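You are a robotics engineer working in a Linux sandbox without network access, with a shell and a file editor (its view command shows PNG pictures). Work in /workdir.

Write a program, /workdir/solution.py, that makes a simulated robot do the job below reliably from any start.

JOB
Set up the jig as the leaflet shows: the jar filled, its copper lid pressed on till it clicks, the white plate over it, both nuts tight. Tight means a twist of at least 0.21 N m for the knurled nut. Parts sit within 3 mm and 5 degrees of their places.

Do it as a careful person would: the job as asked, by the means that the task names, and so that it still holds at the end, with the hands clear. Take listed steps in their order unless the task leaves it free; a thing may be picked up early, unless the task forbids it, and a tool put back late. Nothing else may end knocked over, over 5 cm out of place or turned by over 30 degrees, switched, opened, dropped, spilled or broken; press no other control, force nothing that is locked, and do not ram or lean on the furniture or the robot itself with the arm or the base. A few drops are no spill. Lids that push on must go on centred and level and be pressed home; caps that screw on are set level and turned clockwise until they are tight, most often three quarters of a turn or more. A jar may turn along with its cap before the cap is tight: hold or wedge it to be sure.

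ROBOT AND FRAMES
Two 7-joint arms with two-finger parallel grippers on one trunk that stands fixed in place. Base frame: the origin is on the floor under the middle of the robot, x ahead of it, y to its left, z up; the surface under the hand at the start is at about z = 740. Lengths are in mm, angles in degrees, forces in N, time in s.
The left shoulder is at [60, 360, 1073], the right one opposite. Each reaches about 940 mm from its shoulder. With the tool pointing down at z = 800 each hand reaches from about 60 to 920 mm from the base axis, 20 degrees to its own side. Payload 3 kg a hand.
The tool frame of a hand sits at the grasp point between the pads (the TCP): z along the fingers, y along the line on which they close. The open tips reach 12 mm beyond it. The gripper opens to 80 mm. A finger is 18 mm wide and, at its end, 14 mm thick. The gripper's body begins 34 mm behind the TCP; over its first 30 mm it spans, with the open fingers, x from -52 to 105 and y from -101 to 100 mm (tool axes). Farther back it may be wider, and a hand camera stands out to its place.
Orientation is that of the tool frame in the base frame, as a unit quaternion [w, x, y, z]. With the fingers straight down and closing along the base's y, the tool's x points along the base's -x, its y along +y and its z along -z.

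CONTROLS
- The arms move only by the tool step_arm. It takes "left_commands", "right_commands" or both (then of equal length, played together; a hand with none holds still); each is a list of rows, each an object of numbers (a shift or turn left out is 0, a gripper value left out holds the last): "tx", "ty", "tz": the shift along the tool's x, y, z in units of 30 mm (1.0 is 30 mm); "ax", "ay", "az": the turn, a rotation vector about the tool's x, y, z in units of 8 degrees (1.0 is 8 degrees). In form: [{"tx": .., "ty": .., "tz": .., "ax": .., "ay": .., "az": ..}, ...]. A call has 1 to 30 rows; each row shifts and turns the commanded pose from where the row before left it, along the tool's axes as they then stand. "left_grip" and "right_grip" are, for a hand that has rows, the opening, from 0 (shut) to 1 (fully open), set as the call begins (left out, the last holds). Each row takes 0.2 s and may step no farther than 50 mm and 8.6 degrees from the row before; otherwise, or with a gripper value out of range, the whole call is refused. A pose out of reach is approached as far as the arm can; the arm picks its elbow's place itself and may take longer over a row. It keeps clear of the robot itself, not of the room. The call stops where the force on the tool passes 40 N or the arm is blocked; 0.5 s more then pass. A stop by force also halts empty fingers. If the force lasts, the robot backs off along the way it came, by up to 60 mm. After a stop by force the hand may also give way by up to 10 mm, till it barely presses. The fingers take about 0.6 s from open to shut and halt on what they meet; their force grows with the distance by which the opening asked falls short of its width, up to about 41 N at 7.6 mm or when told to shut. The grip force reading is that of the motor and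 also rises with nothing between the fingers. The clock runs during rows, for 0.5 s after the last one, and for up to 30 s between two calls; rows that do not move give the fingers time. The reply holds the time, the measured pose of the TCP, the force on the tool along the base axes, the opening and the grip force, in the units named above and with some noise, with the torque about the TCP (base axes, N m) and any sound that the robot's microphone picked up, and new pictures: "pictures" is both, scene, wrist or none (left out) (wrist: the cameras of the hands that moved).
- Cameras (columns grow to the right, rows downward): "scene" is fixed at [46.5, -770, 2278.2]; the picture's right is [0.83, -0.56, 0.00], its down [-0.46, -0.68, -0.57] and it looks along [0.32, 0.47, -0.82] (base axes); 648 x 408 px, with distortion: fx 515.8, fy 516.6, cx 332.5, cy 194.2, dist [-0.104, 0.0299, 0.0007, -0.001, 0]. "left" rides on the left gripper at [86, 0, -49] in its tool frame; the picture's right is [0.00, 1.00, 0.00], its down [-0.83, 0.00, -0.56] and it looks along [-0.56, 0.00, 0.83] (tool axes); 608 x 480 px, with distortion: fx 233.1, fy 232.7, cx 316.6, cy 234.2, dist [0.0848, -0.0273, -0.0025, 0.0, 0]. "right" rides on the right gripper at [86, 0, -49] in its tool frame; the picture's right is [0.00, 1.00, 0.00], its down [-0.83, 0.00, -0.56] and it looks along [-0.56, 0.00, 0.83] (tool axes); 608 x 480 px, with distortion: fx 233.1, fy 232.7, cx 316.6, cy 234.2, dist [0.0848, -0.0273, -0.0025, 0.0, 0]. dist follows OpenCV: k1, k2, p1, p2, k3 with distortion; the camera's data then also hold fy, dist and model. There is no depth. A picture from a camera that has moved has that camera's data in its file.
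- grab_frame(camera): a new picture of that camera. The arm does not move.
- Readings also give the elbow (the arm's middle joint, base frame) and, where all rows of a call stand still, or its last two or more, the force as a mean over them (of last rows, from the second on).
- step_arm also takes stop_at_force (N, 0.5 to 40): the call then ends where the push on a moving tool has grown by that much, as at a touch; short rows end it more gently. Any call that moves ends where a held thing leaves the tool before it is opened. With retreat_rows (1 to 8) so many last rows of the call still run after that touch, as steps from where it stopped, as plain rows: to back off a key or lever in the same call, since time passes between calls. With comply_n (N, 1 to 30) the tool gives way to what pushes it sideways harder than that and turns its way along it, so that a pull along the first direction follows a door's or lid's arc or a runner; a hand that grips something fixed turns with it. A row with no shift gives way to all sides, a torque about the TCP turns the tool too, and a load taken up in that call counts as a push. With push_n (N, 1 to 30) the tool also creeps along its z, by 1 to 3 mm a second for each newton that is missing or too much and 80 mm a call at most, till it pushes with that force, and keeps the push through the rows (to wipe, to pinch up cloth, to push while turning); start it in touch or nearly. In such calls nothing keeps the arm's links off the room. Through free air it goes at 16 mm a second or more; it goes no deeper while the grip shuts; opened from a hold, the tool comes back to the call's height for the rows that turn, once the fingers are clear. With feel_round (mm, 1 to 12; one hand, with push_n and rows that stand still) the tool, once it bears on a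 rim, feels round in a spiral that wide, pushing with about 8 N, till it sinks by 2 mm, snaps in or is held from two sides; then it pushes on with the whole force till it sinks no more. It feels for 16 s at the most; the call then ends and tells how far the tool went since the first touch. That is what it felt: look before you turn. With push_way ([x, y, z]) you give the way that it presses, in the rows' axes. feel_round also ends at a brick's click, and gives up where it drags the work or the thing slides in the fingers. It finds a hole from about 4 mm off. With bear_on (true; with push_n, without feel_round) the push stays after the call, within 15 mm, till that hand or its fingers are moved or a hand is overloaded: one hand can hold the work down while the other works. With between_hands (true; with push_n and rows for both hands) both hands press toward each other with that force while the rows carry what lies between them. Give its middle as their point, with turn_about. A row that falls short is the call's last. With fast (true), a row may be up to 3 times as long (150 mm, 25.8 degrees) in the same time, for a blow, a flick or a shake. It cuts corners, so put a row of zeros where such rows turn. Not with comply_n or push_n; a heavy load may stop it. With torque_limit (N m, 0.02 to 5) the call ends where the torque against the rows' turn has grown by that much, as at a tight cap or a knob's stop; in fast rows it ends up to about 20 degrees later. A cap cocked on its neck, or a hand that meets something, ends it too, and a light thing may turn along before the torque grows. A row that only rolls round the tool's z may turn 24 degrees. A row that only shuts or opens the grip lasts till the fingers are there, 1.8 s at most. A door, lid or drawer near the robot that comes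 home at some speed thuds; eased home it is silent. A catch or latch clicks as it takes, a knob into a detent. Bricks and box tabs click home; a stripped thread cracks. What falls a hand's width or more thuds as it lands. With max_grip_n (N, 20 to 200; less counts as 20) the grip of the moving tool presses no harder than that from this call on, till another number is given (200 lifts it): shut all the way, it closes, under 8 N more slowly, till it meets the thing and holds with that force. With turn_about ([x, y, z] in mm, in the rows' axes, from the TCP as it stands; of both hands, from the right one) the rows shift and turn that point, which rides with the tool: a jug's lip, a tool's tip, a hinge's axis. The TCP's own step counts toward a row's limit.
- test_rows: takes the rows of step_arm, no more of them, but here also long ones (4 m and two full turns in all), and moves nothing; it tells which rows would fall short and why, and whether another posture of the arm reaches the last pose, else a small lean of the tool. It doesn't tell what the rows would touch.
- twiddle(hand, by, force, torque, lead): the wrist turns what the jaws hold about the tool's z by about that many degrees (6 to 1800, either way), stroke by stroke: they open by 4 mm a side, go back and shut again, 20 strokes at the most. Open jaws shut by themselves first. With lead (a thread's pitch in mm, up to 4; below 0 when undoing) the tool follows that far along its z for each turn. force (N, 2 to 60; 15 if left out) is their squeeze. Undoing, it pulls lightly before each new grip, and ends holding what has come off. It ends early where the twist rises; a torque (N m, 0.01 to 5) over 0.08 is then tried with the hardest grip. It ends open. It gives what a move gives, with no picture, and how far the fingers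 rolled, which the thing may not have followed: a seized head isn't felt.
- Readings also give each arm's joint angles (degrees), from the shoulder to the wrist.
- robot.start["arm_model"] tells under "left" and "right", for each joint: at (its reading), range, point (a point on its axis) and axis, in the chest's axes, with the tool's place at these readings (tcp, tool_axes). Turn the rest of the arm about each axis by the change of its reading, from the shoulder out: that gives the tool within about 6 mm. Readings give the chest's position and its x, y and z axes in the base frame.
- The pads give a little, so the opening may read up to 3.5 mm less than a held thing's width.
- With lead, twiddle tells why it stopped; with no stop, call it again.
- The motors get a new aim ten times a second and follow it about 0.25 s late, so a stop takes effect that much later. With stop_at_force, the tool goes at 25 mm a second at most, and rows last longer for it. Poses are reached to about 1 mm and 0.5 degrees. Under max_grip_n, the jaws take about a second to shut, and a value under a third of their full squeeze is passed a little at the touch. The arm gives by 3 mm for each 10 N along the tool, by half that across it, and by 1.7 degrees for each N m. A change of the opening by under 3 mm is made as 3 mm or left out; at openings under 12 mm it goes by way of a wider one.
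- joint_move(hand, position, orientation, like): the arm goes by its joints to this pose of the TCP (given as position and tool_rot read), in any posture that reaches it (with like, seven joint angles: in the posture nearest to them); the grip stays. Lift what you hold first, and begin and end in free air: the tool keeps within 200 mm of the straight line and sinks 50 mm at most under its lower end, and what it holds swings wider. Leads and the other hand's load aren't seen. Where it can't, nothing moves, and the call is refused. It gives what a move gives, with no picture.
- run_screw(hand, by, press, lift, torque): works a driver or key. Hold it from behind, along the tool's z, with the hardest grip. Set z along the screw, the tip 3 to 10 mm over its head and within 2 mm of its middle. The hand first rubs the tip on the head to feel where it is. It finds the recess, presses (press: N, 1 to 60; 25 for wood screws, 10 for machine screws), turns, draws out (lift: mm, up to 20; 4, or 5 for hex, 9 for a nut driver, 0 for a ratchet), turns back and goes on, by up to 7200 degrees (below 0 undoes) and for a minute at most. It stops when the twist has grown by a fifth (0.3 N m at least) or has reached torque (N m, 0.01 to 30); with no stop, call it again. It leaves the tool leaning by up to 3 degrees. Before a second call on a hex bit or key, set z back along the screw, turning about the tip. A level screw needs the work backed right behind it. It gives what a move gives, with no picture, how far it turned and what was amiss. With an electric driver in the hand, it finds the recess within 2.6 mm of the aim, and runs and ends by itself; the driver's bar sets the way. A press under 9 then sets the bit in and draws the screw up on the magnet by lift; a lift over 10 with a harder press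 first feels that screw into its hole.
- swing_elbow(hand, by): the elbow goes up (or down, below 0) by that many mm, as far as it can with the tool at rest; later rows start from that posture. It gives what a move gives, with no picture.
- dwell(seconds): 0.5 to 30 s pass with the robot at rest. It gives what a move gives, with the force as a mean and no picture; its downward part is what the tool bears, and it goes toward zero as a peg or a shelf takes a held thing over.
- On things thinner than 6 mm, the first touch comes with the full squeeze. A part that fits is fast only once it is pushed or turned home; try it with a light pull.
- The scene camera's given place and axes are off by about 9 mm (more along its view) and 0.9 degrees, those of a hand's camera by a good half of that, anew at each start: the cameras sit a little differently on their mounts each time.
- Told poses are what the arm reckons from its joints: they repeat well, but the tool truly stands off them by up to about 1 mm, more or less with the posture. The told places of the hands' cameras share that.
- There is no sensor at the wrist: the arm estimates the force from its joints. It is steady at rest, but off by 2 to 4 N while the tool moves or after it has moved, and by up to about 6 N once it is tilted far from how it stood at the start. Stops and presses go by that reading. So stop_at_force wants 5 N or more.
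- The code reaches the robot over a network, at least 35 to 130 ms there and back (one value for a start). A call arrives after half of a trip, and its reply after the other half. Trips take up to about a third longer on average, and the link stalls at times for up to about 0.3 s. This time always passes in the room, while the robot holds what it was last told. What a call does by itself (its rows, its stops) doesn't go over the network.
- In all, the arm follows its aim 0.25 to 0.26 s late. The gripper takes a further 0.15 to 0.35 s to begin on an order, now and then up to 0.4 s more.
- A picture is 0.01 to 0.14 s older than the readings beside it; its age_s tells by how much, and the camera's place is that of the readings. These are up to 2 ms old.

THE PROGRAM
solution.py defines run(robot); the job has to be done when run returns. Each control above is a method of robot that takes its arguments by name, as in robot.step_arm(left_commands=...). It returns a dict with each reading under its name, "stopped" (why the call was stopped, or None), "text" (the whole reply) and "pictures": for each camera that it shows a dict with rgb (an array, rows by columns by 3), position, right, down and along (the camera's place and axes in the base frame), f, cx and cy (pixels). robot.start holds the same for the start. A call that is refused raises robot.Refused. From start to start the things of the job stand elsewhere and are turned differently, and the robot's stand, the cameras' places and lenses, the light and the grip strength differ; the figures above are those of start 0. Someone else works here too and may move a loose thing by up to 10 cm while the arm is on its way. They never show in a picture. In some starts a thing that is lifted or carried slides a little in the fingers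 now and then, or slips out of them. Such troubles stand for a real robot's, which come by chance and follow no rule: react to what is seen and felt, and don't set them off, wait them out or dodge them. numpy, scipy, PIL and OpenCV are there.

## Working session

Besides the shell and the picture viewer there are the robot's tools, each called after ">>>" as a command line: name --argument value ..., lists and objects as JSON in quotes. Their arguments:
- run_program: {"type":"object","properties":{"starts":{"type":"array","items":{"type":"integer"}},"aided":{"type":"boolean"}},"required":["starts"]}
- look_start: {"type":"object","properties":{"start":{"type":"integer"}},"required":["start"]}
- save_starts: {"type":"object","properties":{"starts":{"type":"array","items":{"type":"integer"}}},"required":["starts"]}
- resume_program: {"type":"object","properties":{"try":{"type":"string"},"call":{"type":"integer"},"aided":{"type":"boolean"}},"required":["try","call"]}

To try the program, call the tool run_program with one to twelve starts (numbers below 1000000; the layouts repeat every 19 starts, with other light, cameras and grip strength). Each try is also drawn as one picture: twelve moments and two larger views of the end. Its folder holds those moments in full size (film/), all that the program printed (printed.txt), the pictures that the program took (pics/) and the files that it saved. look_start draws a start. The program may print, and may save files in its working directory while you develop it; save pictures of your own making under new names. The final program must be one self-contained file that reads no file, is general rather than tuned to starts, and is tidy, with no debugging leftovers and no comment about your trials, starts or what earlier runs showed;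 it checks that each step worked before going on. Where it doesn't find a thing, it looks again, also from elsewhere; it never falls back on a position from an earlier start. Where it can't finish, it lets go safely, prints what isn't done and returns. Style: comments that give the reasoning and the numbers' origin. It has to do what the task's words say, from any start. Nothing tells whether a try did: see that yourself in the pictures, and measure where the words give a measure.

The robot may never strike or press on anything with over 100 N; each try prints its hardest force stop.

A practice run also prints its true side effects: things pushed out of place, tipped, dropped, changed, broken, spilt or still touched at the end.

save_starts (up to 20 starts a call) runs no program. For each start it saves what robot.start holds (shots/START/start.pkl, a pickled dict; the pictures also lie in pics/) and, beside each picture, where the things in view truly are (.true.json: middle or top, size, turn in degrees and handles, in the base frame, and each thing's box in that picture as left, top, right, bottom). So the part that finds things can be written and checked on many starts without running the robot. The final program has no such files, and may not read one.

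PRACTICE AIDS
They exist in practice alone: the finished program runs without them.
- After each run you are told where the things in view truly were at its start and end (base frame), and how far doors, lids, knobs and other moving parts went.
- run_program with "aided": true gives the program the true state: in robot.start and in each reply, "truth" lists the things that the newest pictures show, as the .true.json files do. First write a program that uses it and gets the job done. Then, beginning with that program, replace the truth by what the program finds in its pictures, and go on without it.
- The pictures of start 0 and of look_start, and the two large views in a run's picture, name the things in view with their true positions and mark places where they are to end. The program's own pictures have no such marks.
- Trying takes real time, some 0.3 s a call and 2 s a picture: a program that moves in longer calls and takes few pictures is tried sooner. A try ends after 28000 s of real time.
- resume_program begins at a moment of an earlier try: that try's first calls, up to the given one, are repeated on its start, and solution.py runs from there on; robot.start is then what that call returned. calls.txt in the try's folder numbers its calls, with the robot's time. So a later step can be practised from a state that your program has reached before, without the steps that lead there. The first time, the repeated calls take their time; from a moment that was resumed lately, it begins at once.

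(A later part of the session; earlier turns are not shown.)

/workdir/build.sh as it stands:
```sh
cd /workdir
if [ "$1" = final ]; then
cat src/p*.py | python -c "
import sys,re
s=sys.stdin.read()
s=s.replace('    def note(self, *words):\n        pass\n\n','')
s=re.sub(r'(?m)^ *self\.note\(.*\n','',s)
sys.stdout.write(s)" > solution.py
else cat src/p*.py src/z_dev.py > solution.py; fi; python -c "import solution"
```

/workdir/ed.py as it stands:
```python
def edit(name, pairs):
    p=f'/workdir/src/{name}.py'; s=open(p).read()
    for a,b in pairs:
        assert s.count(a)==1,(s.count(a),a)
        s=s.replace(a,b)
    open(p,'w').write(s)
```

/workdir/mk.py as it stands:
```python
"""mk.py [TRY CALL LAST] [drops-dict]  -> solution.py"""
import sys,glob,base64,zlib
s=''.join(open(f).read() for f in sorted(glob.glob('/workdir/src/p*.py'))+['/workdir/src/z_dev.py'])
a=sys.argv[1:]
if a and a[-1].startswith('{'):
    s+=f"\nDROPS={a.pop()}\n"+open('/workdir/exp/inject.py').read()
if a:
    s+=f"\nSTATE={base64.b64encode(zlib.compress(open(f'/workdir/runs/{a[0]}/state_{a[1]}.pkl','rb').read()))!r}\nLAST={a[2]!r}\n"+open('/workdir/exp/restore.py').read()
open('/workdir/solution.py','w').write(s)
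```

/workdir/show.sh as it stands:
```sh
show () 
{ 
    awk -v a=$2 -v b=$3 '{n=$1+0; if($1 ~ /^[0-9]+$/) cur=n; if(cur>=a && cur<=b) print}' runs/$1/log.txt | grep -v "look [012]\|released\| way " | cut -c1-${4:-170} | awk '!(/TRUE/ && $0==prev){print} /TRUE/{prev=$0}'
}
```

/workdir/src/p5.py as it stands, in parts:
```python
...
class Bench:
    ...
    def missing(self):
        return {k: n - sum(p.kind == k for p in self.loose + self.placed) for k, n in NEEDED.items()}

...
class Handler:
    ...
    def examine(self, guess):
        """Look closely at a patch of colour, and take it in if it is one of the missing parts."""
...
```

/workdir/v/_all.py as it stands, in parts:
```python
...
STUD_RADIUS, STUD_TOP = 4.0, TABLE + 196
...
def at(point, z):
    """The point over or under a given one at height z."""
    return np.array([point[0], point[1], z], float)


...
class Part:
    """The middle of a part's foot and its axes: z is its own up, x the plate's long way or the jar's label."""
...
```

```bash
cd /workdir && cat exp/inject.py
```

```text
# fault injection: open the jaws on the way. DROPS: kind -> list of (low, high) fractions of the way, or None
_carry = Handler.carry
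def carry(self, seat, gap):
    arm, kind = self.grip.arm, self.grip.kind
    f = DROPS[kind].pop(0) if DROPS.get(kind) and self.bench.jig.over_base(seat.foot) else None
    def follow(points, angles, **kw):
        del arm.follow
        if f is None: return arm.follow(points, angles, **kw)
        n = int(np.clip(_rng.uniform(*f) * len(points) if f[0] > 0 else len(points) + _rng.uniform(*f), 1, len(points) - 3))
        if not arm.follow(points[:n], angles[:n]): return False
        self.note("INJECT", kind, n, len(points), self.grip.held().foot)
        jolt = _rng.uniform(-1, 1, 3) * (0, 16, 12) * (kind in ("nut", "spacer", "washer") and f[0] > 0) * np.arange(1, 4)[:, None] / 3
        arm.follow(points[n:n + 3] + abs(jolt[:, 1:2]) * 0.4 * UP, angles[n:n + 3] + jolt, opening=HELD_WIDTH[kind] + (5 if kind != "lid" else -8))
        arm.stopped = "left the tool"
        return False
    arm.follow = follow
    return _carry(self, seat, gap)
Handler.carry = carry
_steps, _attempt, _bearings = Job.steps, Job.attempt, Job.get_bearings
Job.steps = lambda self: [s for s in _steps(self) if not any(w in s.name for w in DROPS.get("skip", ()))]
def attempt(self, step):
    global _rng
    _rng = np.random.default_rng(int(self.left.mount[0] * 1e6) % 10000 + self.robot.n + DROPS.get("seed", 0))
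    try:
        _attempt(self, step)
    except Failed as e:
        if step.kind not in ("washer", "nut"): raise
        print("FAILED", step.name, e)
        if self.grip: self.put_aside()
        self.bench.placed.append(Part(step.kind, self.place_of(step.kind, self.working, step.side)))
        if self.bench.missing()[step.kind] < 0:
            self.bench.loose.remove(max((p for p in self.bench.loose if p.kind == step.kind), key=lambda p: p.tilt + p.foot[2]))
Job.attempt = attempt
```

```bash
cd /workdir && python - <<'EOF'
from ed import edit
edit('p5',[
("""                    (bench.loose if step.kind == "lid" else bench.placed).append(part)
""","""                    (bench.loose if step.kind == "lid" else bench.placed).append(part)
                elif step.kind == "plate" and bench.missing()["plate"]:     # it may have stayed on top of the jig
                    self.examine(Part("plate", at(bench.jig.centre, STUD_TOP - 20)))
"""),
])
EOF
python mk.py 051_start41 424 "the plate" '{"plate": [(-4,-3), (-7,-5)], "seed": 1}'
```

```text
(no output)
```

>>> resume_program --try "051_start41" --call 424 --aided true

```text
start 41: the program ran to its end; ended at 895 s after 127 calls; force stops 0; side effects: none; picture: runs/056_start41/film.png
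truly, at the start (base frame, mm): nest ring middle [834.0, -143.0, 749.0], turned -84.0 degrees; sample jar middle [791.0, 254.0, 811.0], turned -91.0 degrees; white hold-down plate middle [618.0, -278.0, 759.0], turned -84.0 degrees; sample bundle middle [631.0, 451.0, 795.0], turned -116.0 degrees; sample bundle middle [716.0, 381.0, 795.0], turned -76.0 degrees; sample bundle middle [811.0, 361.0, 795.0], turned -78.0 degrees; black spacer middle [617.0, -85.0, 752.0], turned -61.0 degrees; thick washer middle [729.0, -200.0, 744.0], turned -94.0 degrees; black spacer middle [569.0, -84.0, 752.0], turned -72.0 degrees; thick washer middle [732.0, -369.0, 744.0], turned -75.0 degrees; copper sample lid middle [608.0, 241.0, 747.0], turned -106.0 degrees; knurled nut middle [770.0, -252.0, 748.0], turned -73.0 degrees; knurled nut middle [786.0, -341.0, 748.0], turned -123.0 degrees; plate rest middle [618.0, -278.0, 747.0], turned -84.0 degrees
truly, at the end (base frame, mm): nest ring middle [740.0, 49.0, 761.0], turned -83.0 degrees; sample jar middle [740.0, 50.0, 827.0], turned -91.0 degrees; white hold-down plate middle [740.0, 49.0, 907.0], turned -90.0 degrees; sample bundle middle [716.0, 61.0, 815.0], turned -119.0 degrees; sample bundle middle [742.0, 22.0, 815.0], turned -79.0 degrees; thick washer middle [729.0, -200.0, 744.0], turned -94.0 degrees; black spacer middle [739.0, 145.0, 890.0], turned -73.0 degrees; thick washer middle [732.0, -369.0, 744.0], turned -75.0 degrees; copper sample lid middle [740.0, 50.0, 894.0], turned -108.0 degrees; knurled nut middle [770.0, -252.0, 748.0], turned -73.0 degrees; knurled nut middle [786.0, -341.0, 748.0], turned -123.0 degrees; plate rest middle [618.0, -278.0, 747.0], turned -84.0 degrees
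18 the plate: the plate slipped from the fingers; looking again
65 the plate: the plate slipped from the fingers; looking again
```

```bash
cd /workdir && . ./show.sh; show 056_start41 0 1000
```

```text
0 == the plate
0 plan plate at (620, -279) tilt 0 cost 4.2 right yaw 96 lean 10 [ 0.  0. 15.] [741.7  49.5 901.7] 90 [0. 0. 1.]
14 grip 57.5 [ 619.6 -278.4  768.9] [ 1.5 -0.2 -1.2]
16 INJECT plate 41 45 [702.2  46.4 948.4]
17 SLIP plate 62.6 [741.3  49.4 949.7] left the tool
18 PRINT the plate: the plate slipped from the fingers; looking again
27 confirm plate [ 2.   0.9 -0.1] 0.0 0.05 4
      TRUE [(544, 9, 745, 180)]
35 stray plate at (691, 51) z893.9 t0 colour 0.14 share 0.11
51 stray plate at (546, 9) z745.0 t0 colour 0.63 share 0.97
51 survey [741.3  49.3 954.7] ['plate at (546, 9) z745 t0'] {'washer': 1}
51 plan plate at (546, 9) tilt 0 cost 1.3 left yaw -141 lean -0 [ 0.   0.  13.5] [739.7  49.2 901.8] -90 [0. 0. 1.]
62 grip 57.5 [543.6   8.4 753.4] [-0.3  0.3  2.2]
63 INJECT plate 24 30 [692.5  30.5 931.1]
64 SLIP plate 62.6 [712.8  40.4 949. ] left the tool
65 PRINT the plate: the plate slipped from the fingers; looking again
74 confirm plate [-0.  -0.1  0.3] 0.0 0.11 4
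      TRUE [(529, 30, 745, 180)]
84 stray plate at (690, 36) z893.9 t0 colour 0.09 share 0.03
100 stray plate at (531, 30) z745.0 t0 colour 0.69 share 0.97
100 survey [712.8  40.4 954. ] ['plate at (531, 30) z745 t0'] {'washer': 1}
100 plan plate at (531, 30) tilt 0 cost 0.6 left yaw -88 lean 0 [ 0.   0.  13.5] [739.7  49.2 901.8] -90 [0. 0. 1.]
110 grip 57.5 [527.9  29.7 753.7] [ 0.5 -0.8  0.8]
113 INHAND plate [739.6  49.2 956.1] seen [1.2 0.1 0.4] 0.3 0.61 true off [-0.8  0.4  0.9] tilt 180
115 felt top -0.6
118 touch [739.8  49.1 946.2] -0.7 [ 1.1 -0.3 -0.9]
119 wiggled [739.4  48.6 943.3] [ 1.4  0.3 -0.4]
120 touch [740.   48.4 915.8] 0.6 [-0.2 -1.1 -0.3]
125 confirm plate [ 0.  -1.   0.3] 0.0 0.8 2
      TRUE [(740, 49, 907, 180)]
```

```bash
cd /workdir && cp -r src src_v8 && sh build.sh final && python lint.py; awk 'length>120' solution.py; wc -l solution.py; grep -n "note\|truth\|open(" solution.py; cp solution.py final_v2.py; grep -n "def thread_plate" -A32 solution.py
```

```text
unused global run
undefined top kind
['Refused', '_replace', 'accumulate', 'act', 'append', 'as_euler', 'as_matrix', 'as_rotvec', 'choice', 'count', 'default_rng', 'detectAndCompute', 'distance', 'from_euler', 'from_matrix', 'from_quat', 'from_rotvec', 'get', 'grab_frame', 'items', 'joint_move', 'knnMatch', 'lstsq', 'magnitude', 'namedtuple', 'norm', 'normal', 'pop', 'pt', 'query', 'queryIdx', 'random', 'reduce', 'remove', 'start', 'step_arm', 'suppress', 'svd', 'trainIdx', 'twiddle', 'uniform', 'values', 'x']
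2153 solution.py
1998:    def thread_plate(self, top):
1999-        """Start both holes on their studs. `top` is the TCP's height as the plate meets them; gives it as felt."""
2000-        arm = self.working
2001-        over, angles = arm.aim.copy(), arm.angles.copy()
2002-        # Resting on both studs, beside its holes, levels the plate and tells how far it has slid in the fingers.
2003-        arm.move(over + 12 * heading(angles[0] + 90), step=6)
2004-        arm.lower(top - 7)
2005-        top = arm.position[2] + 0.6
2006-        arm.rise(top + 6, step=6)
2007-        arm.settle(at(over, top + 6), angles)
2008-        self.lower_into(top - 2.5, 0.8, 1, 0.6)
2009-        # If only one hole has found its stud, the plate tips in the fingers with no force to tell of it,
2010-        # and jams at 7 degrees. A growing wiggle swings the other hole over its stud before that.
2011-        t = np.linspace(0, 1, 25)
2012-        wiggle = np.c_[0.7 * np.cos(6 * np.pi * t), (1 + 2 * t) * np.sin(6 * np.pi * t), -2.5 * t] @ spin(angles[0]).T
2013-        arm.follow(arm.aim + wiggle, [arm.angles] * len(t))
2014-        return top
2015-
2016-    def put_plate(self, _):
2017-        seat = self.fetch("plate", lambda g, _: [Seat(0, self.place_of("plate", g.arm), yaw)
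2018-                                                 for yaw in g.arm.yaws(180, g.arm.jig.yaw + 90)])
2019-        depth = STUD_TOP - seat.foot[2]
2020-        top = self.thread_plate(self.carry(seat, depth + 14) + depth)
2021-        self.lower_into(top - depth, 15, 4, 0.6)
2022-        self.let_go()
2023-        self.confirm("plate")
2024-
2025-    def put_on_stud(self, kind, side):
2026-        rest = NUT_LOOSE if kind == "nut" else SEAT[kind]
2027-
2028-        def lowest(grip, _):
2029-            """As low on the stud as the hand gets, and at least 10 mm down it."""
2030-            foot = self.place_of(kind, grip.arm, side) + (rest - SEAT[kind]) * UP
```

>>> run_program --starts '[47,48,49,50,51,52,53,54,55,56]'

```text
start 47: the program ran to its end; ended at 1451 s after 685 calls; force stops 0; side effects: none; picture: runs/057_start47/film.png
truly, at the start (base frame, mm): nest ring middle [869.0, -174.0, 749.0], turned -91.0 degrees; sample jar middle [810.0, 281.0, 811.0], turned -65.0 degrees; white hold-down plate middle [600.0, -275.0, 759.0], turned -107.0 degrees; sample bundle middle [611.0, 436.0, 795.0], turned -136.0 degrees; sample bundle middle [685.0, 408.0, 795.0], turned -80.0 degrees; sample bundle middle [778.0, 425.0, 795.0], turned -54.0 degrees; black spacer middle [729.0, -178.0, 752.0], turned -123.0 degrees; thick washer middle [695.0, -288.0, 744.0], turned -96.0 degrees; black spacer middle [663.0, -92.0, 752.0], turned -119.0 degrees; thick washer middle [713.0, -376.0, 744.0], turned -110.0 degrees; copper sample lid middle [636.0, 273.0, 747.0], turned -76.0 degrees; knurled nut middle [760.0, -324.0, 748.0], turned -109.0 degrees; knurled nut middle [746.0, -236.0, 748.0], turned -112.0 degrees; plate rest middle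 [600.0, -275.0, 747.0], turned -107.0 degrees
truly, at the end (base frame, mm): nest ring middle [739.0, 50.0, 761.0], turned -106.0 degrees; sample jar middle [740.0, 50.0, 827.0], turned -91.0 degrees; white hold-down plate middle [740.0, 51.0, 907.0], turned -90.0 degrees; sample bundle middle [746.0, 25.0, 815.0], turned -56.0 degrees; thick washer middle [740.0, 145.0, 916.0], turned -109.0 degrees; copper sample lid middle [740.0, 50.0, 894.0], turned -75.0 degrees; knurled nut middle [740.0, -45.0, 929.0], turned -132.0 degrees; knurled nut middle [740.0, 145.0, 929.0], turned -69.0 degrees; plate rest middle [600.0, -275.0, 747.0], turned -107.0 degrees
bundle 2: the bundle slipped from the fingers; looking again
the left spacer: the spacer at (663, -92) is not where it was; looking again
the right nut: the nut slipped from the fingers; looking again

start 48: the program ran to its end; ended at 1257 s after 517 calls; force stops 0; side effects: none; picture: runs/057_start48/film.png
truly, at the start (base frame, mm): nest ring middle [804.0, -165.0, 749.0], turned -104.0 degrees; sample jar middle [826.0, 238.0, 811.0], turned -81.0 degrees; white hold-down plate middle [613.0, -169.0, 759.0], turned -80.0 degrees; sample bundle middle [637.0, 386.0, 795.0], turned -98.0 degrees; sample bundle middle [716.0, 382.0, 795.0], turned -111.0 degrees; sample bundle middle [900.0, 402.0, 795.0], turned -86.0 degrees; black spacer middle [695.0, -104.0, 752.0], turned -98.0 degrees; thick washer middle [727.0, -278.0, 744.0], turned -91.0 degrees; black spacer middle [694.0, -216.0, 752.0], turned -96.0 degrees; thick washer middle [685.0, -333.0, 744.0], turned -85.0 degrees; copper sample lid middle [677.0, 264.0, 747.0], turned -95.0 degrees; knurled nut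 middle [753.0, -341.0, 748.0], turned -77.0 degrees; knurled nut middle [893.0, -308.0, 748.0], turned -95.0 degrees; plate rest middle [613.0, -169.0, 747.0], turned -80.0 degrees
truly, at the end (base frame, mm): nest ring middle [740.0, 49.0, 761.0], turned -104.0 degrees; sample jar middle [739.0, 49.0, 827.0], turned -89.0 degrees; white hold-down plate middle [740.0, 49.0, 907.0], turned -90.0 degrees; sample bundle middle [718.0, 66.0, 815.0], turned -97.0 degrees; sample bundle middle [741.0, 26.0, 815.0], turned -109.0 degrees; thick washer middle [740.0, -45.0, 916.0], turned -91.0 degrees; thick washer middle [741.0, 145.0, 916.0], turned -85.0 degrees; copper sample lid middle [739.0, 49.0, 894.0], turned -95.0 degrees; knurled nut middle [740.0, -45.0, 929.0], turned -106.0 degrees; knurled nut middle [740.0, 145.0, 929.0], turned -122.0 degrees

start 49: the program ran to its end; ended at 1182 s after 544 calls; force stops 0; side effects: none; picture: runs/057_start49/film.png
truly, at the start (base frame, mm): nest ring middle [800.0, -180.0, 749.0], turned -76.0 degrees; sample jar middle [818.0, 253.0, 811.0], turned -47.0 degrees; white hold-down plate middle [585.0, -198.0, 759.0], turned -94.0 degrees; sample bundle middle [606.0, 381.0, 795.0], turned -88.0 degrees; sample bundle middle [698.0, 425.0, 795.0], turned -100.0 degrees; sample bundle middle [790.0, 437.0, 795.0], turned -34.0 degrees; black spacer middle [557.0, -39.0, 752.0], turned -86.0 degrees; thick washer middle [668.0, -263.0, 744.0], turned -121.0 degrees; black spacer middle [686.0, -163.0, 752.0], turned -59.0 degrees; thick washer middle [658.0, -314.0, 744.0], turned -119.0 degrees; copper sample lid middle [652.0, 250.0, 747.0], turned -82.0 degrees; knurled nut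 middle [770.0, -298.0, 748.0], turned -96.0 degrees; knurled nut middle [779.0, -362.0, 748.0], turned -112.0 degrees; plate rest middle [585.0, -198.0, 747.0], turned -94.0 degrees
truly, at the end (base frame, mm): nest ring middle [740.0, 51.0, 761.0], turned -75.0 degrees; sample jar middle [740.0, 50.0, 827.0], turned -90.0 degrees; white hold-down plate middle [740.0, 49.0, 907.0], turned -90.0 degrees; sample bundle middle [761.0, 66.0, 815.0], turned -110.0 degrees; sample bundle middle [744.0, 23.0, 815.0], turned -100.0 degrees; sample bundle middle [713.0, 61.0, 815.0], turned -30.0 degrees; black spacer middle [740.0, 144.0, 890.0], turned -87.0 degrees; thick washer middle [739.0, -45.0, 916.0], turned -121.0 degrees; thick washer middle [740.0, 145.0, 916.0], turned -119.0 degrees; copper sample lid middle [740.0, 50.0, 894.0], turned -84.0 degrees; knurled nut middle [740.0, -45.0, 929.0], turned -124.0 degrees; knurled nut middle [740.0, 145.0, 929.0], turned -139.0 degrees

start 50: the program ran to its end; ended at 1319 s after 551 calls; force stops 0; side effects: none; picture: runs/057_start50/film.png
truly, at the start (base frame, mm): nest ring middle [912.0, -180.0, 749.0], turned -105.0 degrees; sample jar middle [805.0, 259.0, 811.0], turned -65.0 degrees; white hold-down plate middle [587.0, -247.0, 759.0], turned -92.0 degrees; sample bundle middle [575.0, 439.0, 795.0], turned -97.0 degrees; sample bundle middle [663.0, 422.0, 795.0], turned -110.0 degrees; sample bundle middle [847.0, 383.0, 795.0], turned -57.0 degrees; black spacer middle [737.0, -178.0, 752.0], turned -88.0 degrees; thick washer middle [684.0, -244.0, 744.0], turned -99.0 degrees; black spacer middle [743.0, -126.0, 752.0], turned -100.0 degrees; thick washer middle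 [678.0, -358.0, 744.0], turned -105.0 degrees; copper sample lid middle [624.0, 213.0, 747.0], turned -87.0 degrees; knurled nut middle [748.0, -229.0, 748.0], turned -122.0 degrees; knurled nut middle [762.0, -307.0, 748.0], turned -112.0 degrees; plate rest middle [587.0, -247.0, 747.0], turned -92.0 degrees
truly, at the end (base frame, mm): nest ring middle [740.0, 49.0, 761.0], turned -118.0 degrees; sample jar middle [740.0, 50.0, 827.0], turned -90.0 degrees; white hold-down plate middle [740.0, 49.0, 907.0], turned -90.0 degrees; sample bundle middle [716.0, 64.0, 815.0], turned -99.0 degrees; sample bundle middle [741.0, 24.0, 815.0], turned -106.0 degrees; sample bundle middle [761.0, 68.0, 815.0], turned -80.0 degrees; thick washer middle [740.0, -45.0, 916.0], turned -100.0 degrees; thick washer middle [740.0, 146.0, 916.0], turned -106.0 degrees; copper sample lid middle [740.0, 50.0, 894.0], turned -86.0 degrees; knurled nut middle [740.0, -45.0, 929.0], turned -150.0 degrees; knurled nut middle [740.0, 145.0, 929.0], turned -141.0 degrees; plate rest middle [587.0, -247.0, 747.0], turned -92.0 degrees

start 51: the program ran to its end; ended at 1289 s after 571 calls; force stops 0; side effects: none; picture: runs/057_start51/film.png
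truly, at the start (base frame, mm): nest ring middle [800.0, -178.0, 749.0], turned -104.0 degrees; sample jar middle [804.0, 281.0, 811.0], turned -49.0 degrees; white hold-down plate middle [603.0, -184.0, 759.0], turned -91.0 degrees; sample bundle middle [582.0, 429.0, 795.0], turned -148.0 degrees; sample bundle middle [666.0, 427.0, 795.0], turned -85.0 degrees; sample bundle middle [751.0, 436.0, 795.0], turned -75.0 degrees; black spacer middle [687.0, -138.0, 752.0], turned -61.0 degrees; thick washer middle [676.0, -242.0, 744.0], turned -93.0 degrees; black spacer middle [665.0, -180.0, 752.0], turned -85.0 degrees; thick washer middle [822.0, -330.0, 744.0], turned -74.0 degrees; copper sample lid middle [635.0, 312.0, 747.0], turned -101.0 degrees; knurled nut middle [770.0, -322.0, 748.0], turned -67.0 degrees; knurled nut middle [887.0, -310.0, 748.0], turned -77.0 degrees; plate rest middle [603.0, -184.0, 747.0], turned -91.0 degrees
truly, at the end (base frame, mm): nest ring middle [740.0, 49.0, 761.0], turned -105.0 degrees; sample jar middle [740.0, 49.0, 827.0], turned -91.0 degrees; white hold-down plate middle [740.0, 49.0, 907.0], turned -90.0 degrees; sample bundle middle [717.0, 58.0, 815.0], turned -145.0 degrees; sample bundle middle [744.0, 21.0, 815.0], turned -84.0 degrees; sample bundle middle [762.0, 65.0, 815.0], turned -100.0 degrees; thick washer middle [740.0, -46.0, 916.0], turned -94.0 degrees; black spacer middle [740.0, 145.0, 890.0], turned -108.0 degrees; thick washer middle [740.0, 145.0, 916.0], turned -75.0 degrees; copper sample lid middle [740.0, 49.0, 894.0], turned -101.0 degrees; knurled nut middle [740.0, -45.0, 929.0], turned -95.0 degrees; knurled nut middle [740.0, 145.0, 929.0], turned -88.0 degrees
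bundle 1: the bundle slipped from the fingers; looking again
the right spacer: the spacer at (687, -138) is not where it was; looking again

start 52: the program ran to its end; ended at 1173 s after 517 calls; force stops 0; side effects: none; picture: runs/057_start52/film.png
truly, at the start (base frame, mm): nest ring middle [889.0, -194.0, 749.0], turned -72.0 degrees; sample jar middle [834.0, 281.0, 811.0], turned -95.0 degrees; white hold-down plate middle [579.0, -177.0, 759.0], turned -96.0 degrees; sample bundle middle [641.0, 408.0, 795.0], turned -92.0 degrees; sample bundle middle [715.0, 426.0, 795.0], turned -93.0 degrees; sample bundle middle [810.0, 440.0, 795.0], turned -43.0 degrees; black spacer middle [704.0, -141.0, 752.0], turned -106.0 degrees; thick washer middle [714.0, -255.0, 744.0], turned -100.0 degrees; black spacer middle [649.0, -141.0, 752.0], turned -100.0 degrees; thick washer middle [646.0, -353.0, 744.0], turned -73.0 degrees; copper sample lid middle [680.0, 298.0, 747.0], turned -79.0 degrees; knurled nut middle [733.0, -196.0, 748.0], turned -114.0 degrees; knurled nut middle [861.0, -332.0, 748.0], turned -103.0 degrees; plate rest middle [579.0, -177.0, 747.0], turned -96.0 degrees
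truly, at the end (base frame, mm): nest ring middle [740.0, 49.0, 761.0], turned -78.0 degrees; sample jar middle [740.0, 50.0, 827.0], turned -89.0 degrees; white hold-down plate middle [740.0, 49.0, 907.0], turned -90.0 degrees; sample bundle middle [742.0, 22.0, 815.0], turned -90.0 degrees; sample bundle middle [716.0, 62.0, 815.0], turned -9.0 degrees; thick washer middle [741.0, 145.0, 916.0], turned -72.0 degrees; copper sample lid middle [740.0, 50.0, 894.0], turned -82.0 degrees; knurled nut middle [740.0, -45.0, 929.0], turned -142.0 degrees; knurled nut middle [740.0, 145.0, 929.0], turned -131.0 degrees

start 53: the program ran to its end; ended at 1229 s after 533 calls; force stops 0; side effects: none; picture: runs/057_start53/film.png
truly, at the start (base frame, mm): nest ring middle [877.0, -189.0, 749.0], turned -113.0 degrees; sample jar middle [797.0, 286.0, 811.0], turned -71.0 degrees; white hold-down plate middle [581.0, -274.0, 759.0], turned -81.0 degrees; sample bundle middle [596.0, 394.0, 795.0], turned -94.0 degrees; sample bundle middle [704.0, 418.0, 795.0], turned -88.0 degrees; sample bundle middle [827.0, 448.0, 795.0], turned -79.0 degrees; black spacer middle [593.0, -76.0, 752.0], turned -69.0 degrees; thick washer middle [664.0, -267.0, 744.0], turned -69.0 degrees; black spacer middle [659.0, -88.0, 752.0], turned -107.0 degrees; thick washer middle [684.0, -316.0, 744.0], turned -117.0 degrees; copper sample lid middle [646.0, 270.0, 747.0], turned -83.0 degrees; knurled nut middle [737.0, -208.0, 748.0], turned -118.0 degrees; knurled nut middle [788.0, -325.0, 748.0], turned -80.0 degrees
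truly, at the end (base frame, mm): nest ring middle [740.0, 49.0, 761.0], turned -120.0 degrees; sample jar middle [740.0, 49.0, 827.0], turned -90.0 degrees; white hold-down plate middle [740.0, 49.0, 907.0], turned -90.0 degrees; sample bundle middle [717.0, 62.0, 815.0], turned -94.0 degrees; sample bundle middle [739.0, 20.0, 815.0], turned -87.0 degrees; sample bundle middle [764.0, 64.0, 815.0], turned -103.0 degrees; black spacer middle [740.0, 145.0, 890.0], turned -65.0 degrees; thick washer middle [739.0, -45.0, 916.0], turned -70.0 degrees; thick washer middle [740.0, 145.0, 916.0], turned -118.0 degrees; copper sample lid middle [740.0, 49.0, 894.0], turned -82.0 degrees; knurled nut middle [740.0, -45.0, 929.0], turned -146.0 degrees; knurled nut middle [740.0, 145.0, 929.0], turned -106.0 degrees; plate rest middle [581.0, -274.0, 747.0], turned -81.0 degrees

start 54: the program ran to its end; ended at 2380 s after 1327 calls; force stops 0; side effects: none; picture: runs/057_start54/film.png
truly, at the start (base frame, mm): nest ring middle [821.0, -191.0, 749.0], turned -95.0 degrees; sample jar middle [843.0, 280.0, 811.0], turned -87.0 degrees; white hold-down plate middle [600.0, -252.0, 759.0], turned -81.0 degrees; sample bundle middle [635.0, 382.0, 795.0], turned -85.0 degrees; sample bundle middle [703.0, 449.0, 795.0], turned -75.0 degrees; sample bundle middle [866.0, 429.0, 795.0], turned -63.0 degrees; black spacer middle [566.0, -41.0, 752.0], turned -77.0 degrees; thick washer middle [699.0, -290.0, 744.0], turned -88.0 degrees; black spacer middle [715.0, -91.0, 752.0], turned -97.0 degrees; thick washer middle [686.0, -360.0, 744.0], turned -58.0 degrees; copper sample lid middle [640.0, 255.0, 747.0], turned -101.0 degrees; knurled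 nut middle [753.0, -333.0, 748.0], turned -108.0 degrees; knurled nut middle [886.0, -315.0, 748.0], turned -117.0 degrees; plate rest middle [600.0, -252.0, 747.0], turned -81.0 degrees
truly, at the end (base frame, mm): nest ring middle [740.0, 49.0, 761.0], turned -96.0 degrees; sample jar middle [740.0, 50.0, 827.0], turned -90.0 degrees; white hold-down plate middle [740.0, 50.0, 907.0], turned -90.0 degrees; sample bundle middle [762.0, 67.0, 815.0], turned -110.0 degrees; sample bundle middle [714.0, 66.0, 815.0], turned -79.0 degrees; sample bundle middle [745.0, 25.0, 815.0], turned -128.0 degrees; thick washer middle [740.0, -45.0, 916.0], turned -88.0 degrees; black spacer middle [741.0, 145.0, 890.0], turned -149.0 degrees; thick washer middle [741.0, 145.0, 916.0], turned -59.0 degrees; copper sample lid middle [740.0, 50.0, 894.0], turned -99.0 degrees; knurled nut middle [740.0, -45.0, 929.0], turned -133.0 degrees; knurled nut middle [740.0, 145.0, 929.0], turned -143.0 degrees; plate rest middle [600.0, -252.0, 747.0], turned -81.0 degrees

start 55: the program ran to its end; ended at 1316 s after 558 calls; force stops 0; side effects: none; picture: runs/057_start55/film.png
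truly, at the start (base frame, mm): nest ring middle [814.0, -152.0, 749.0], turned -91.0 degrees; sample jar middle [835.0, 274.0, 811.0], turned -49.0 degrees; white hold-down plate middle [571.0, -128.0, 759.0], turned -93.0 degrees; sample bundle middle [641.0, 458.0, 795.0], turned -97.0 degrees; sample bundle middle [713.0, 414.0, 795.0], turned -105.0 degrees; sample bundle middle [832.0, 395.0, 795.0], turned -66.0 degrees; black spacer middle [661.0, -127.0, 752.0], turned -85.0 degrees; thick washer middle [647.0, -174.0, 744.0], turned -73.0 degrees; black spacer middle [710.0, -183.0, 752.0], turned -79.0 degrees; thick washer middle [684.0, -322.0, 744.0], turned -102.0 degrees; copper sample lid middle [598.0, 187.0, 747.0], turned -90.0 degrees; knurled nut middle [815.0, -258.0, 748.0], turned -92.0 degrees; knurled nut middle [866.0, -304.0, 748.0], turned -79.0 degrees; plate rest middle [571.0, -128.0, 747.0], turned -93.0 degrees
truly, at the end (base frame, mm): nest ring middle [740.0, 50.0, 761.0], turned -90.0 degrees; sample jar middle [740.0, 50.0, 827.0], turned -89.0 degrees; white hold-down plate middle [740.0, 49.0, 907.0], turned -90.0 degrees; sample bundle middle [713.0, 61.0, 815.0], turned -99.0 degrees; sample bundle middle [746.0, 25.0, 815.0], turned -109.0 degrees; sample bundle middle [763.0, 65.0, 815.0], turned -95.0 degrees; thick washer middle [740.0, 145.0, 916.0], turned -103.0 degrees; copper sample lid middle [740.0, 50.0, 894.0], turned -90.0 degrees; knurled nut middle [740.0, 145.0, 929.0], turned -105.0 degrees
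the right spacer: the spacer slipped from the fingers; looking again

start 56: the program ran to its end; ended at 1370 s after 594 calls; force stops 0; side effects: none; picture: runs/057_start56/film.png
truly, at the start (base frame, mm): nest ring middle [799.0, -175.0, 749.0], turned -77.0 degrees; sample jar middle [835.0, 281.0, 811.0], turned -63.0 degrees; white hold-down plate middle [615.0, -138.0, 759.0], turned -89.0 degrees; sample bundle middle [587.0, 424.0, 795.0], turned -130.0 degrees; sample bundle middle [670.0, 436.0, 795.0], turned -67.0 degrees; sample bundle middle [773.0, 413.0, 795.0], turned -45.0 degrees; black spacer middle [672.0, -113.0, 752.0], turned -89.0 degrees; thick washer middle [684.0, -256.0, 744.0], turned -74.0 degrees; black spacer middle [681.0, -172.0, 752.0], turned -83.0 degrees; thick washer middle [722.0, -331.0, 744.0], turned -96.0 degrees; copper sample lid middle [644.0, 242.0, 747.0], turned -126.0 degrees; knurled nut middle [776.0, -334.0, 748.0], turned -97.0 degrees; knurled nut middle [857.0, -325.0, 748.0], turned -116.0 degrees; plate rest middle [615.0, -138.0, 747.0], turned -89.0 degrees
truly, at the end (base frame, mm): nest ring middle [740.0, 51.0, 761.0], turned -73.0 degrees; sample jar middle [739.0, 50.0, 827.0], turned -90.0 degrees; white hold-down plate middle [740.0, 50.0, 907.0], turned -90.0 degrees; sample bundle middle [717.0, 66.0, 815.0], turned -135.0 degrees; sample bundle middle [745.0, 26.0, 815.0], turned -72.0 degrees; thick washer middle [739.0, -45.0, 916.0], turned -74.0 degrees; black spacer middle [740.0, -45.0, 890.0], turned -85.0 degrees; thick washer middle [740.0, 145.0, 916.0], turned -96.0 degrees; copper sample lid middle [739.0, 50.0, 894.0], turned -127.0 degrees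; knurled nut middle [740.0, -45.0, 929.0], turned -125.0 degrees; knurled nut middle [740.0, 145.0, 929.0], turned -142.0 degrees
the ring: the ring at (797, -174) is not where it was; looking again
the ring: the ring slipped from the fingers; looking again
```

View /workdir/runs/057_start54/film.png

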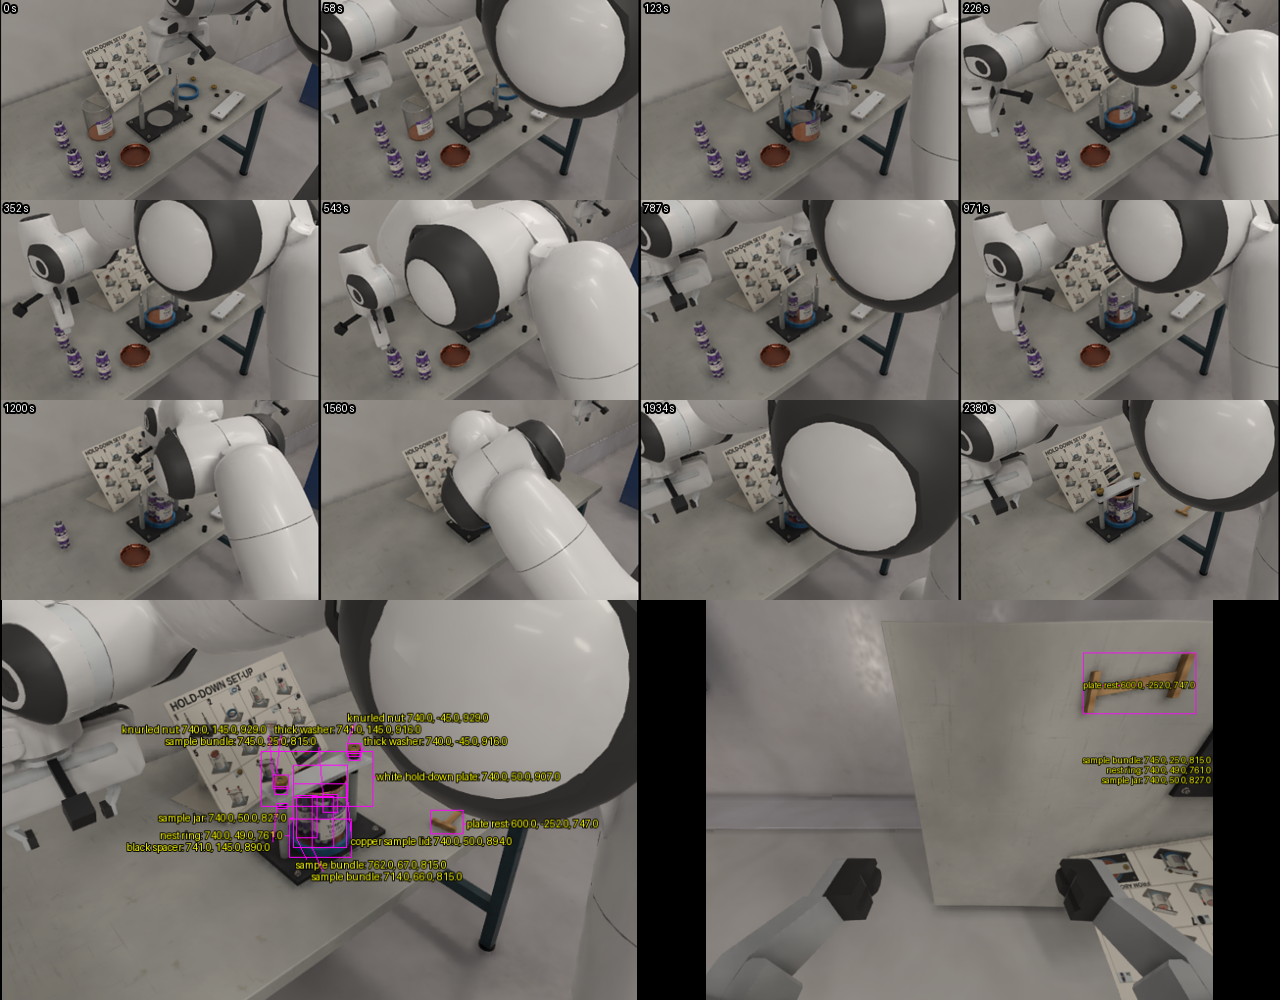

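View /workdir/runs/057_start55/film.png

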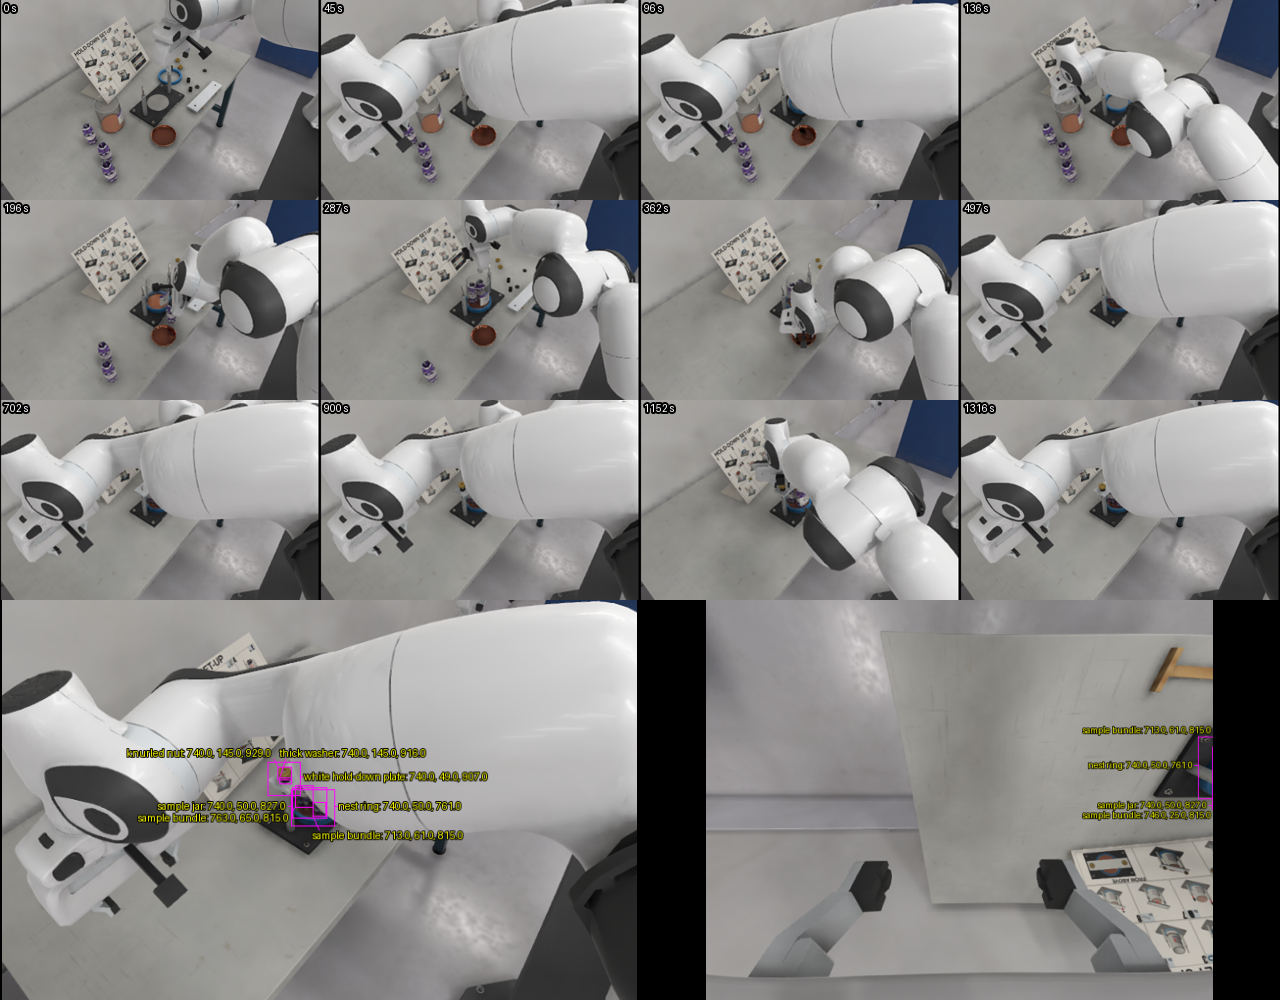

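```bash
cd /workdir; head -c 1500 runs/057_start54/calls.txt; wc runs/057_start54/calls.txt; ls runs/057_start54/pics | wc -l
```

```text
1 2.1 s step_arm
2 3.3 s step_arm
3 3.4 s grab_frame
4 5.1 s step_arm
5 5.2 s grab_frame
6 8.0 s step_arm
7 8.1 s grab_frame
8 13.2 s step_arm
9 13.3 s grab_frame
10 16.5 s step_arm
11 16.6 s grab_frame
12 20.4 s step_arm
13 20.5 s grab_frame
14 23.7 s step_arm
15 23.8 s grab_frame
16 27.0 s step_arm
17 27.1 s grab_frame
18 28.5 s step_arm
19 28.5 s grab_frame
20 30.6 s step_arm
21 34.2 s step_arm
22 34.3 s grab_frame
23 35.9 s step_arm
24 35.9 s grab_frame
25 38.7 s step_arm
26 38.8 s grab_frame
27 44.0 s step_arm
28 44.1 s grab_frame
29 47.3 s step_arm
30 47.5 s grab_frame
31 51.6 s step_arm
32 51.7 s grab_frame
33 54.9 s step_arm
34 55.0 s grab_frame
35 58.2 s step_arm
36 58.3 s grab_frame
37 59.8 s step_arm
38 59.9 s grab_frame
39 74.0 s step_arm
40 74.1 s grab_frame
41 76.0 s step_arm
42 76.8 s step_arm
43 76.9 s grab_frame
44 79.5 s step_arm
45 79.6 s grab_frame
46 80.5 s step_arm
47 81.3 s step_arm
48 82.2 s step_arm
49 83.0 s step_arm
50 84.1 s step_arm
51 91.1 s step_arm
52 92.3 s step_arm
53 92.3 s grab_frame
54 93.3 s step_arm
55 94.1 s step_arm
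56 94.8 s step_arm
57 97.1 s step_arm
58 98.7 s step_arm
59 99.7 s step_arm
60 99.8 s grab_frame
61 101.6 s step_arm
62 101.7 s grab_frame
63 102.7 s step_arm
64 106.7 s step_arm
65 109.0 s step_arm
66 109.1 s grab_frame
67 110.7 s step_arm
68 111.5 s step_arm
69 112.2 s step_arm
70 112.3 s grab_frame
71 115.0 s step_arm
72 115.1 s grab_frame
73 116.4 s step_arm
74 123.3 s step_arm
75 126.0 s step_arm
76 126.1 s grab_frame
 1327  5308 29411 runs/057_start54/calls.txt
744
```

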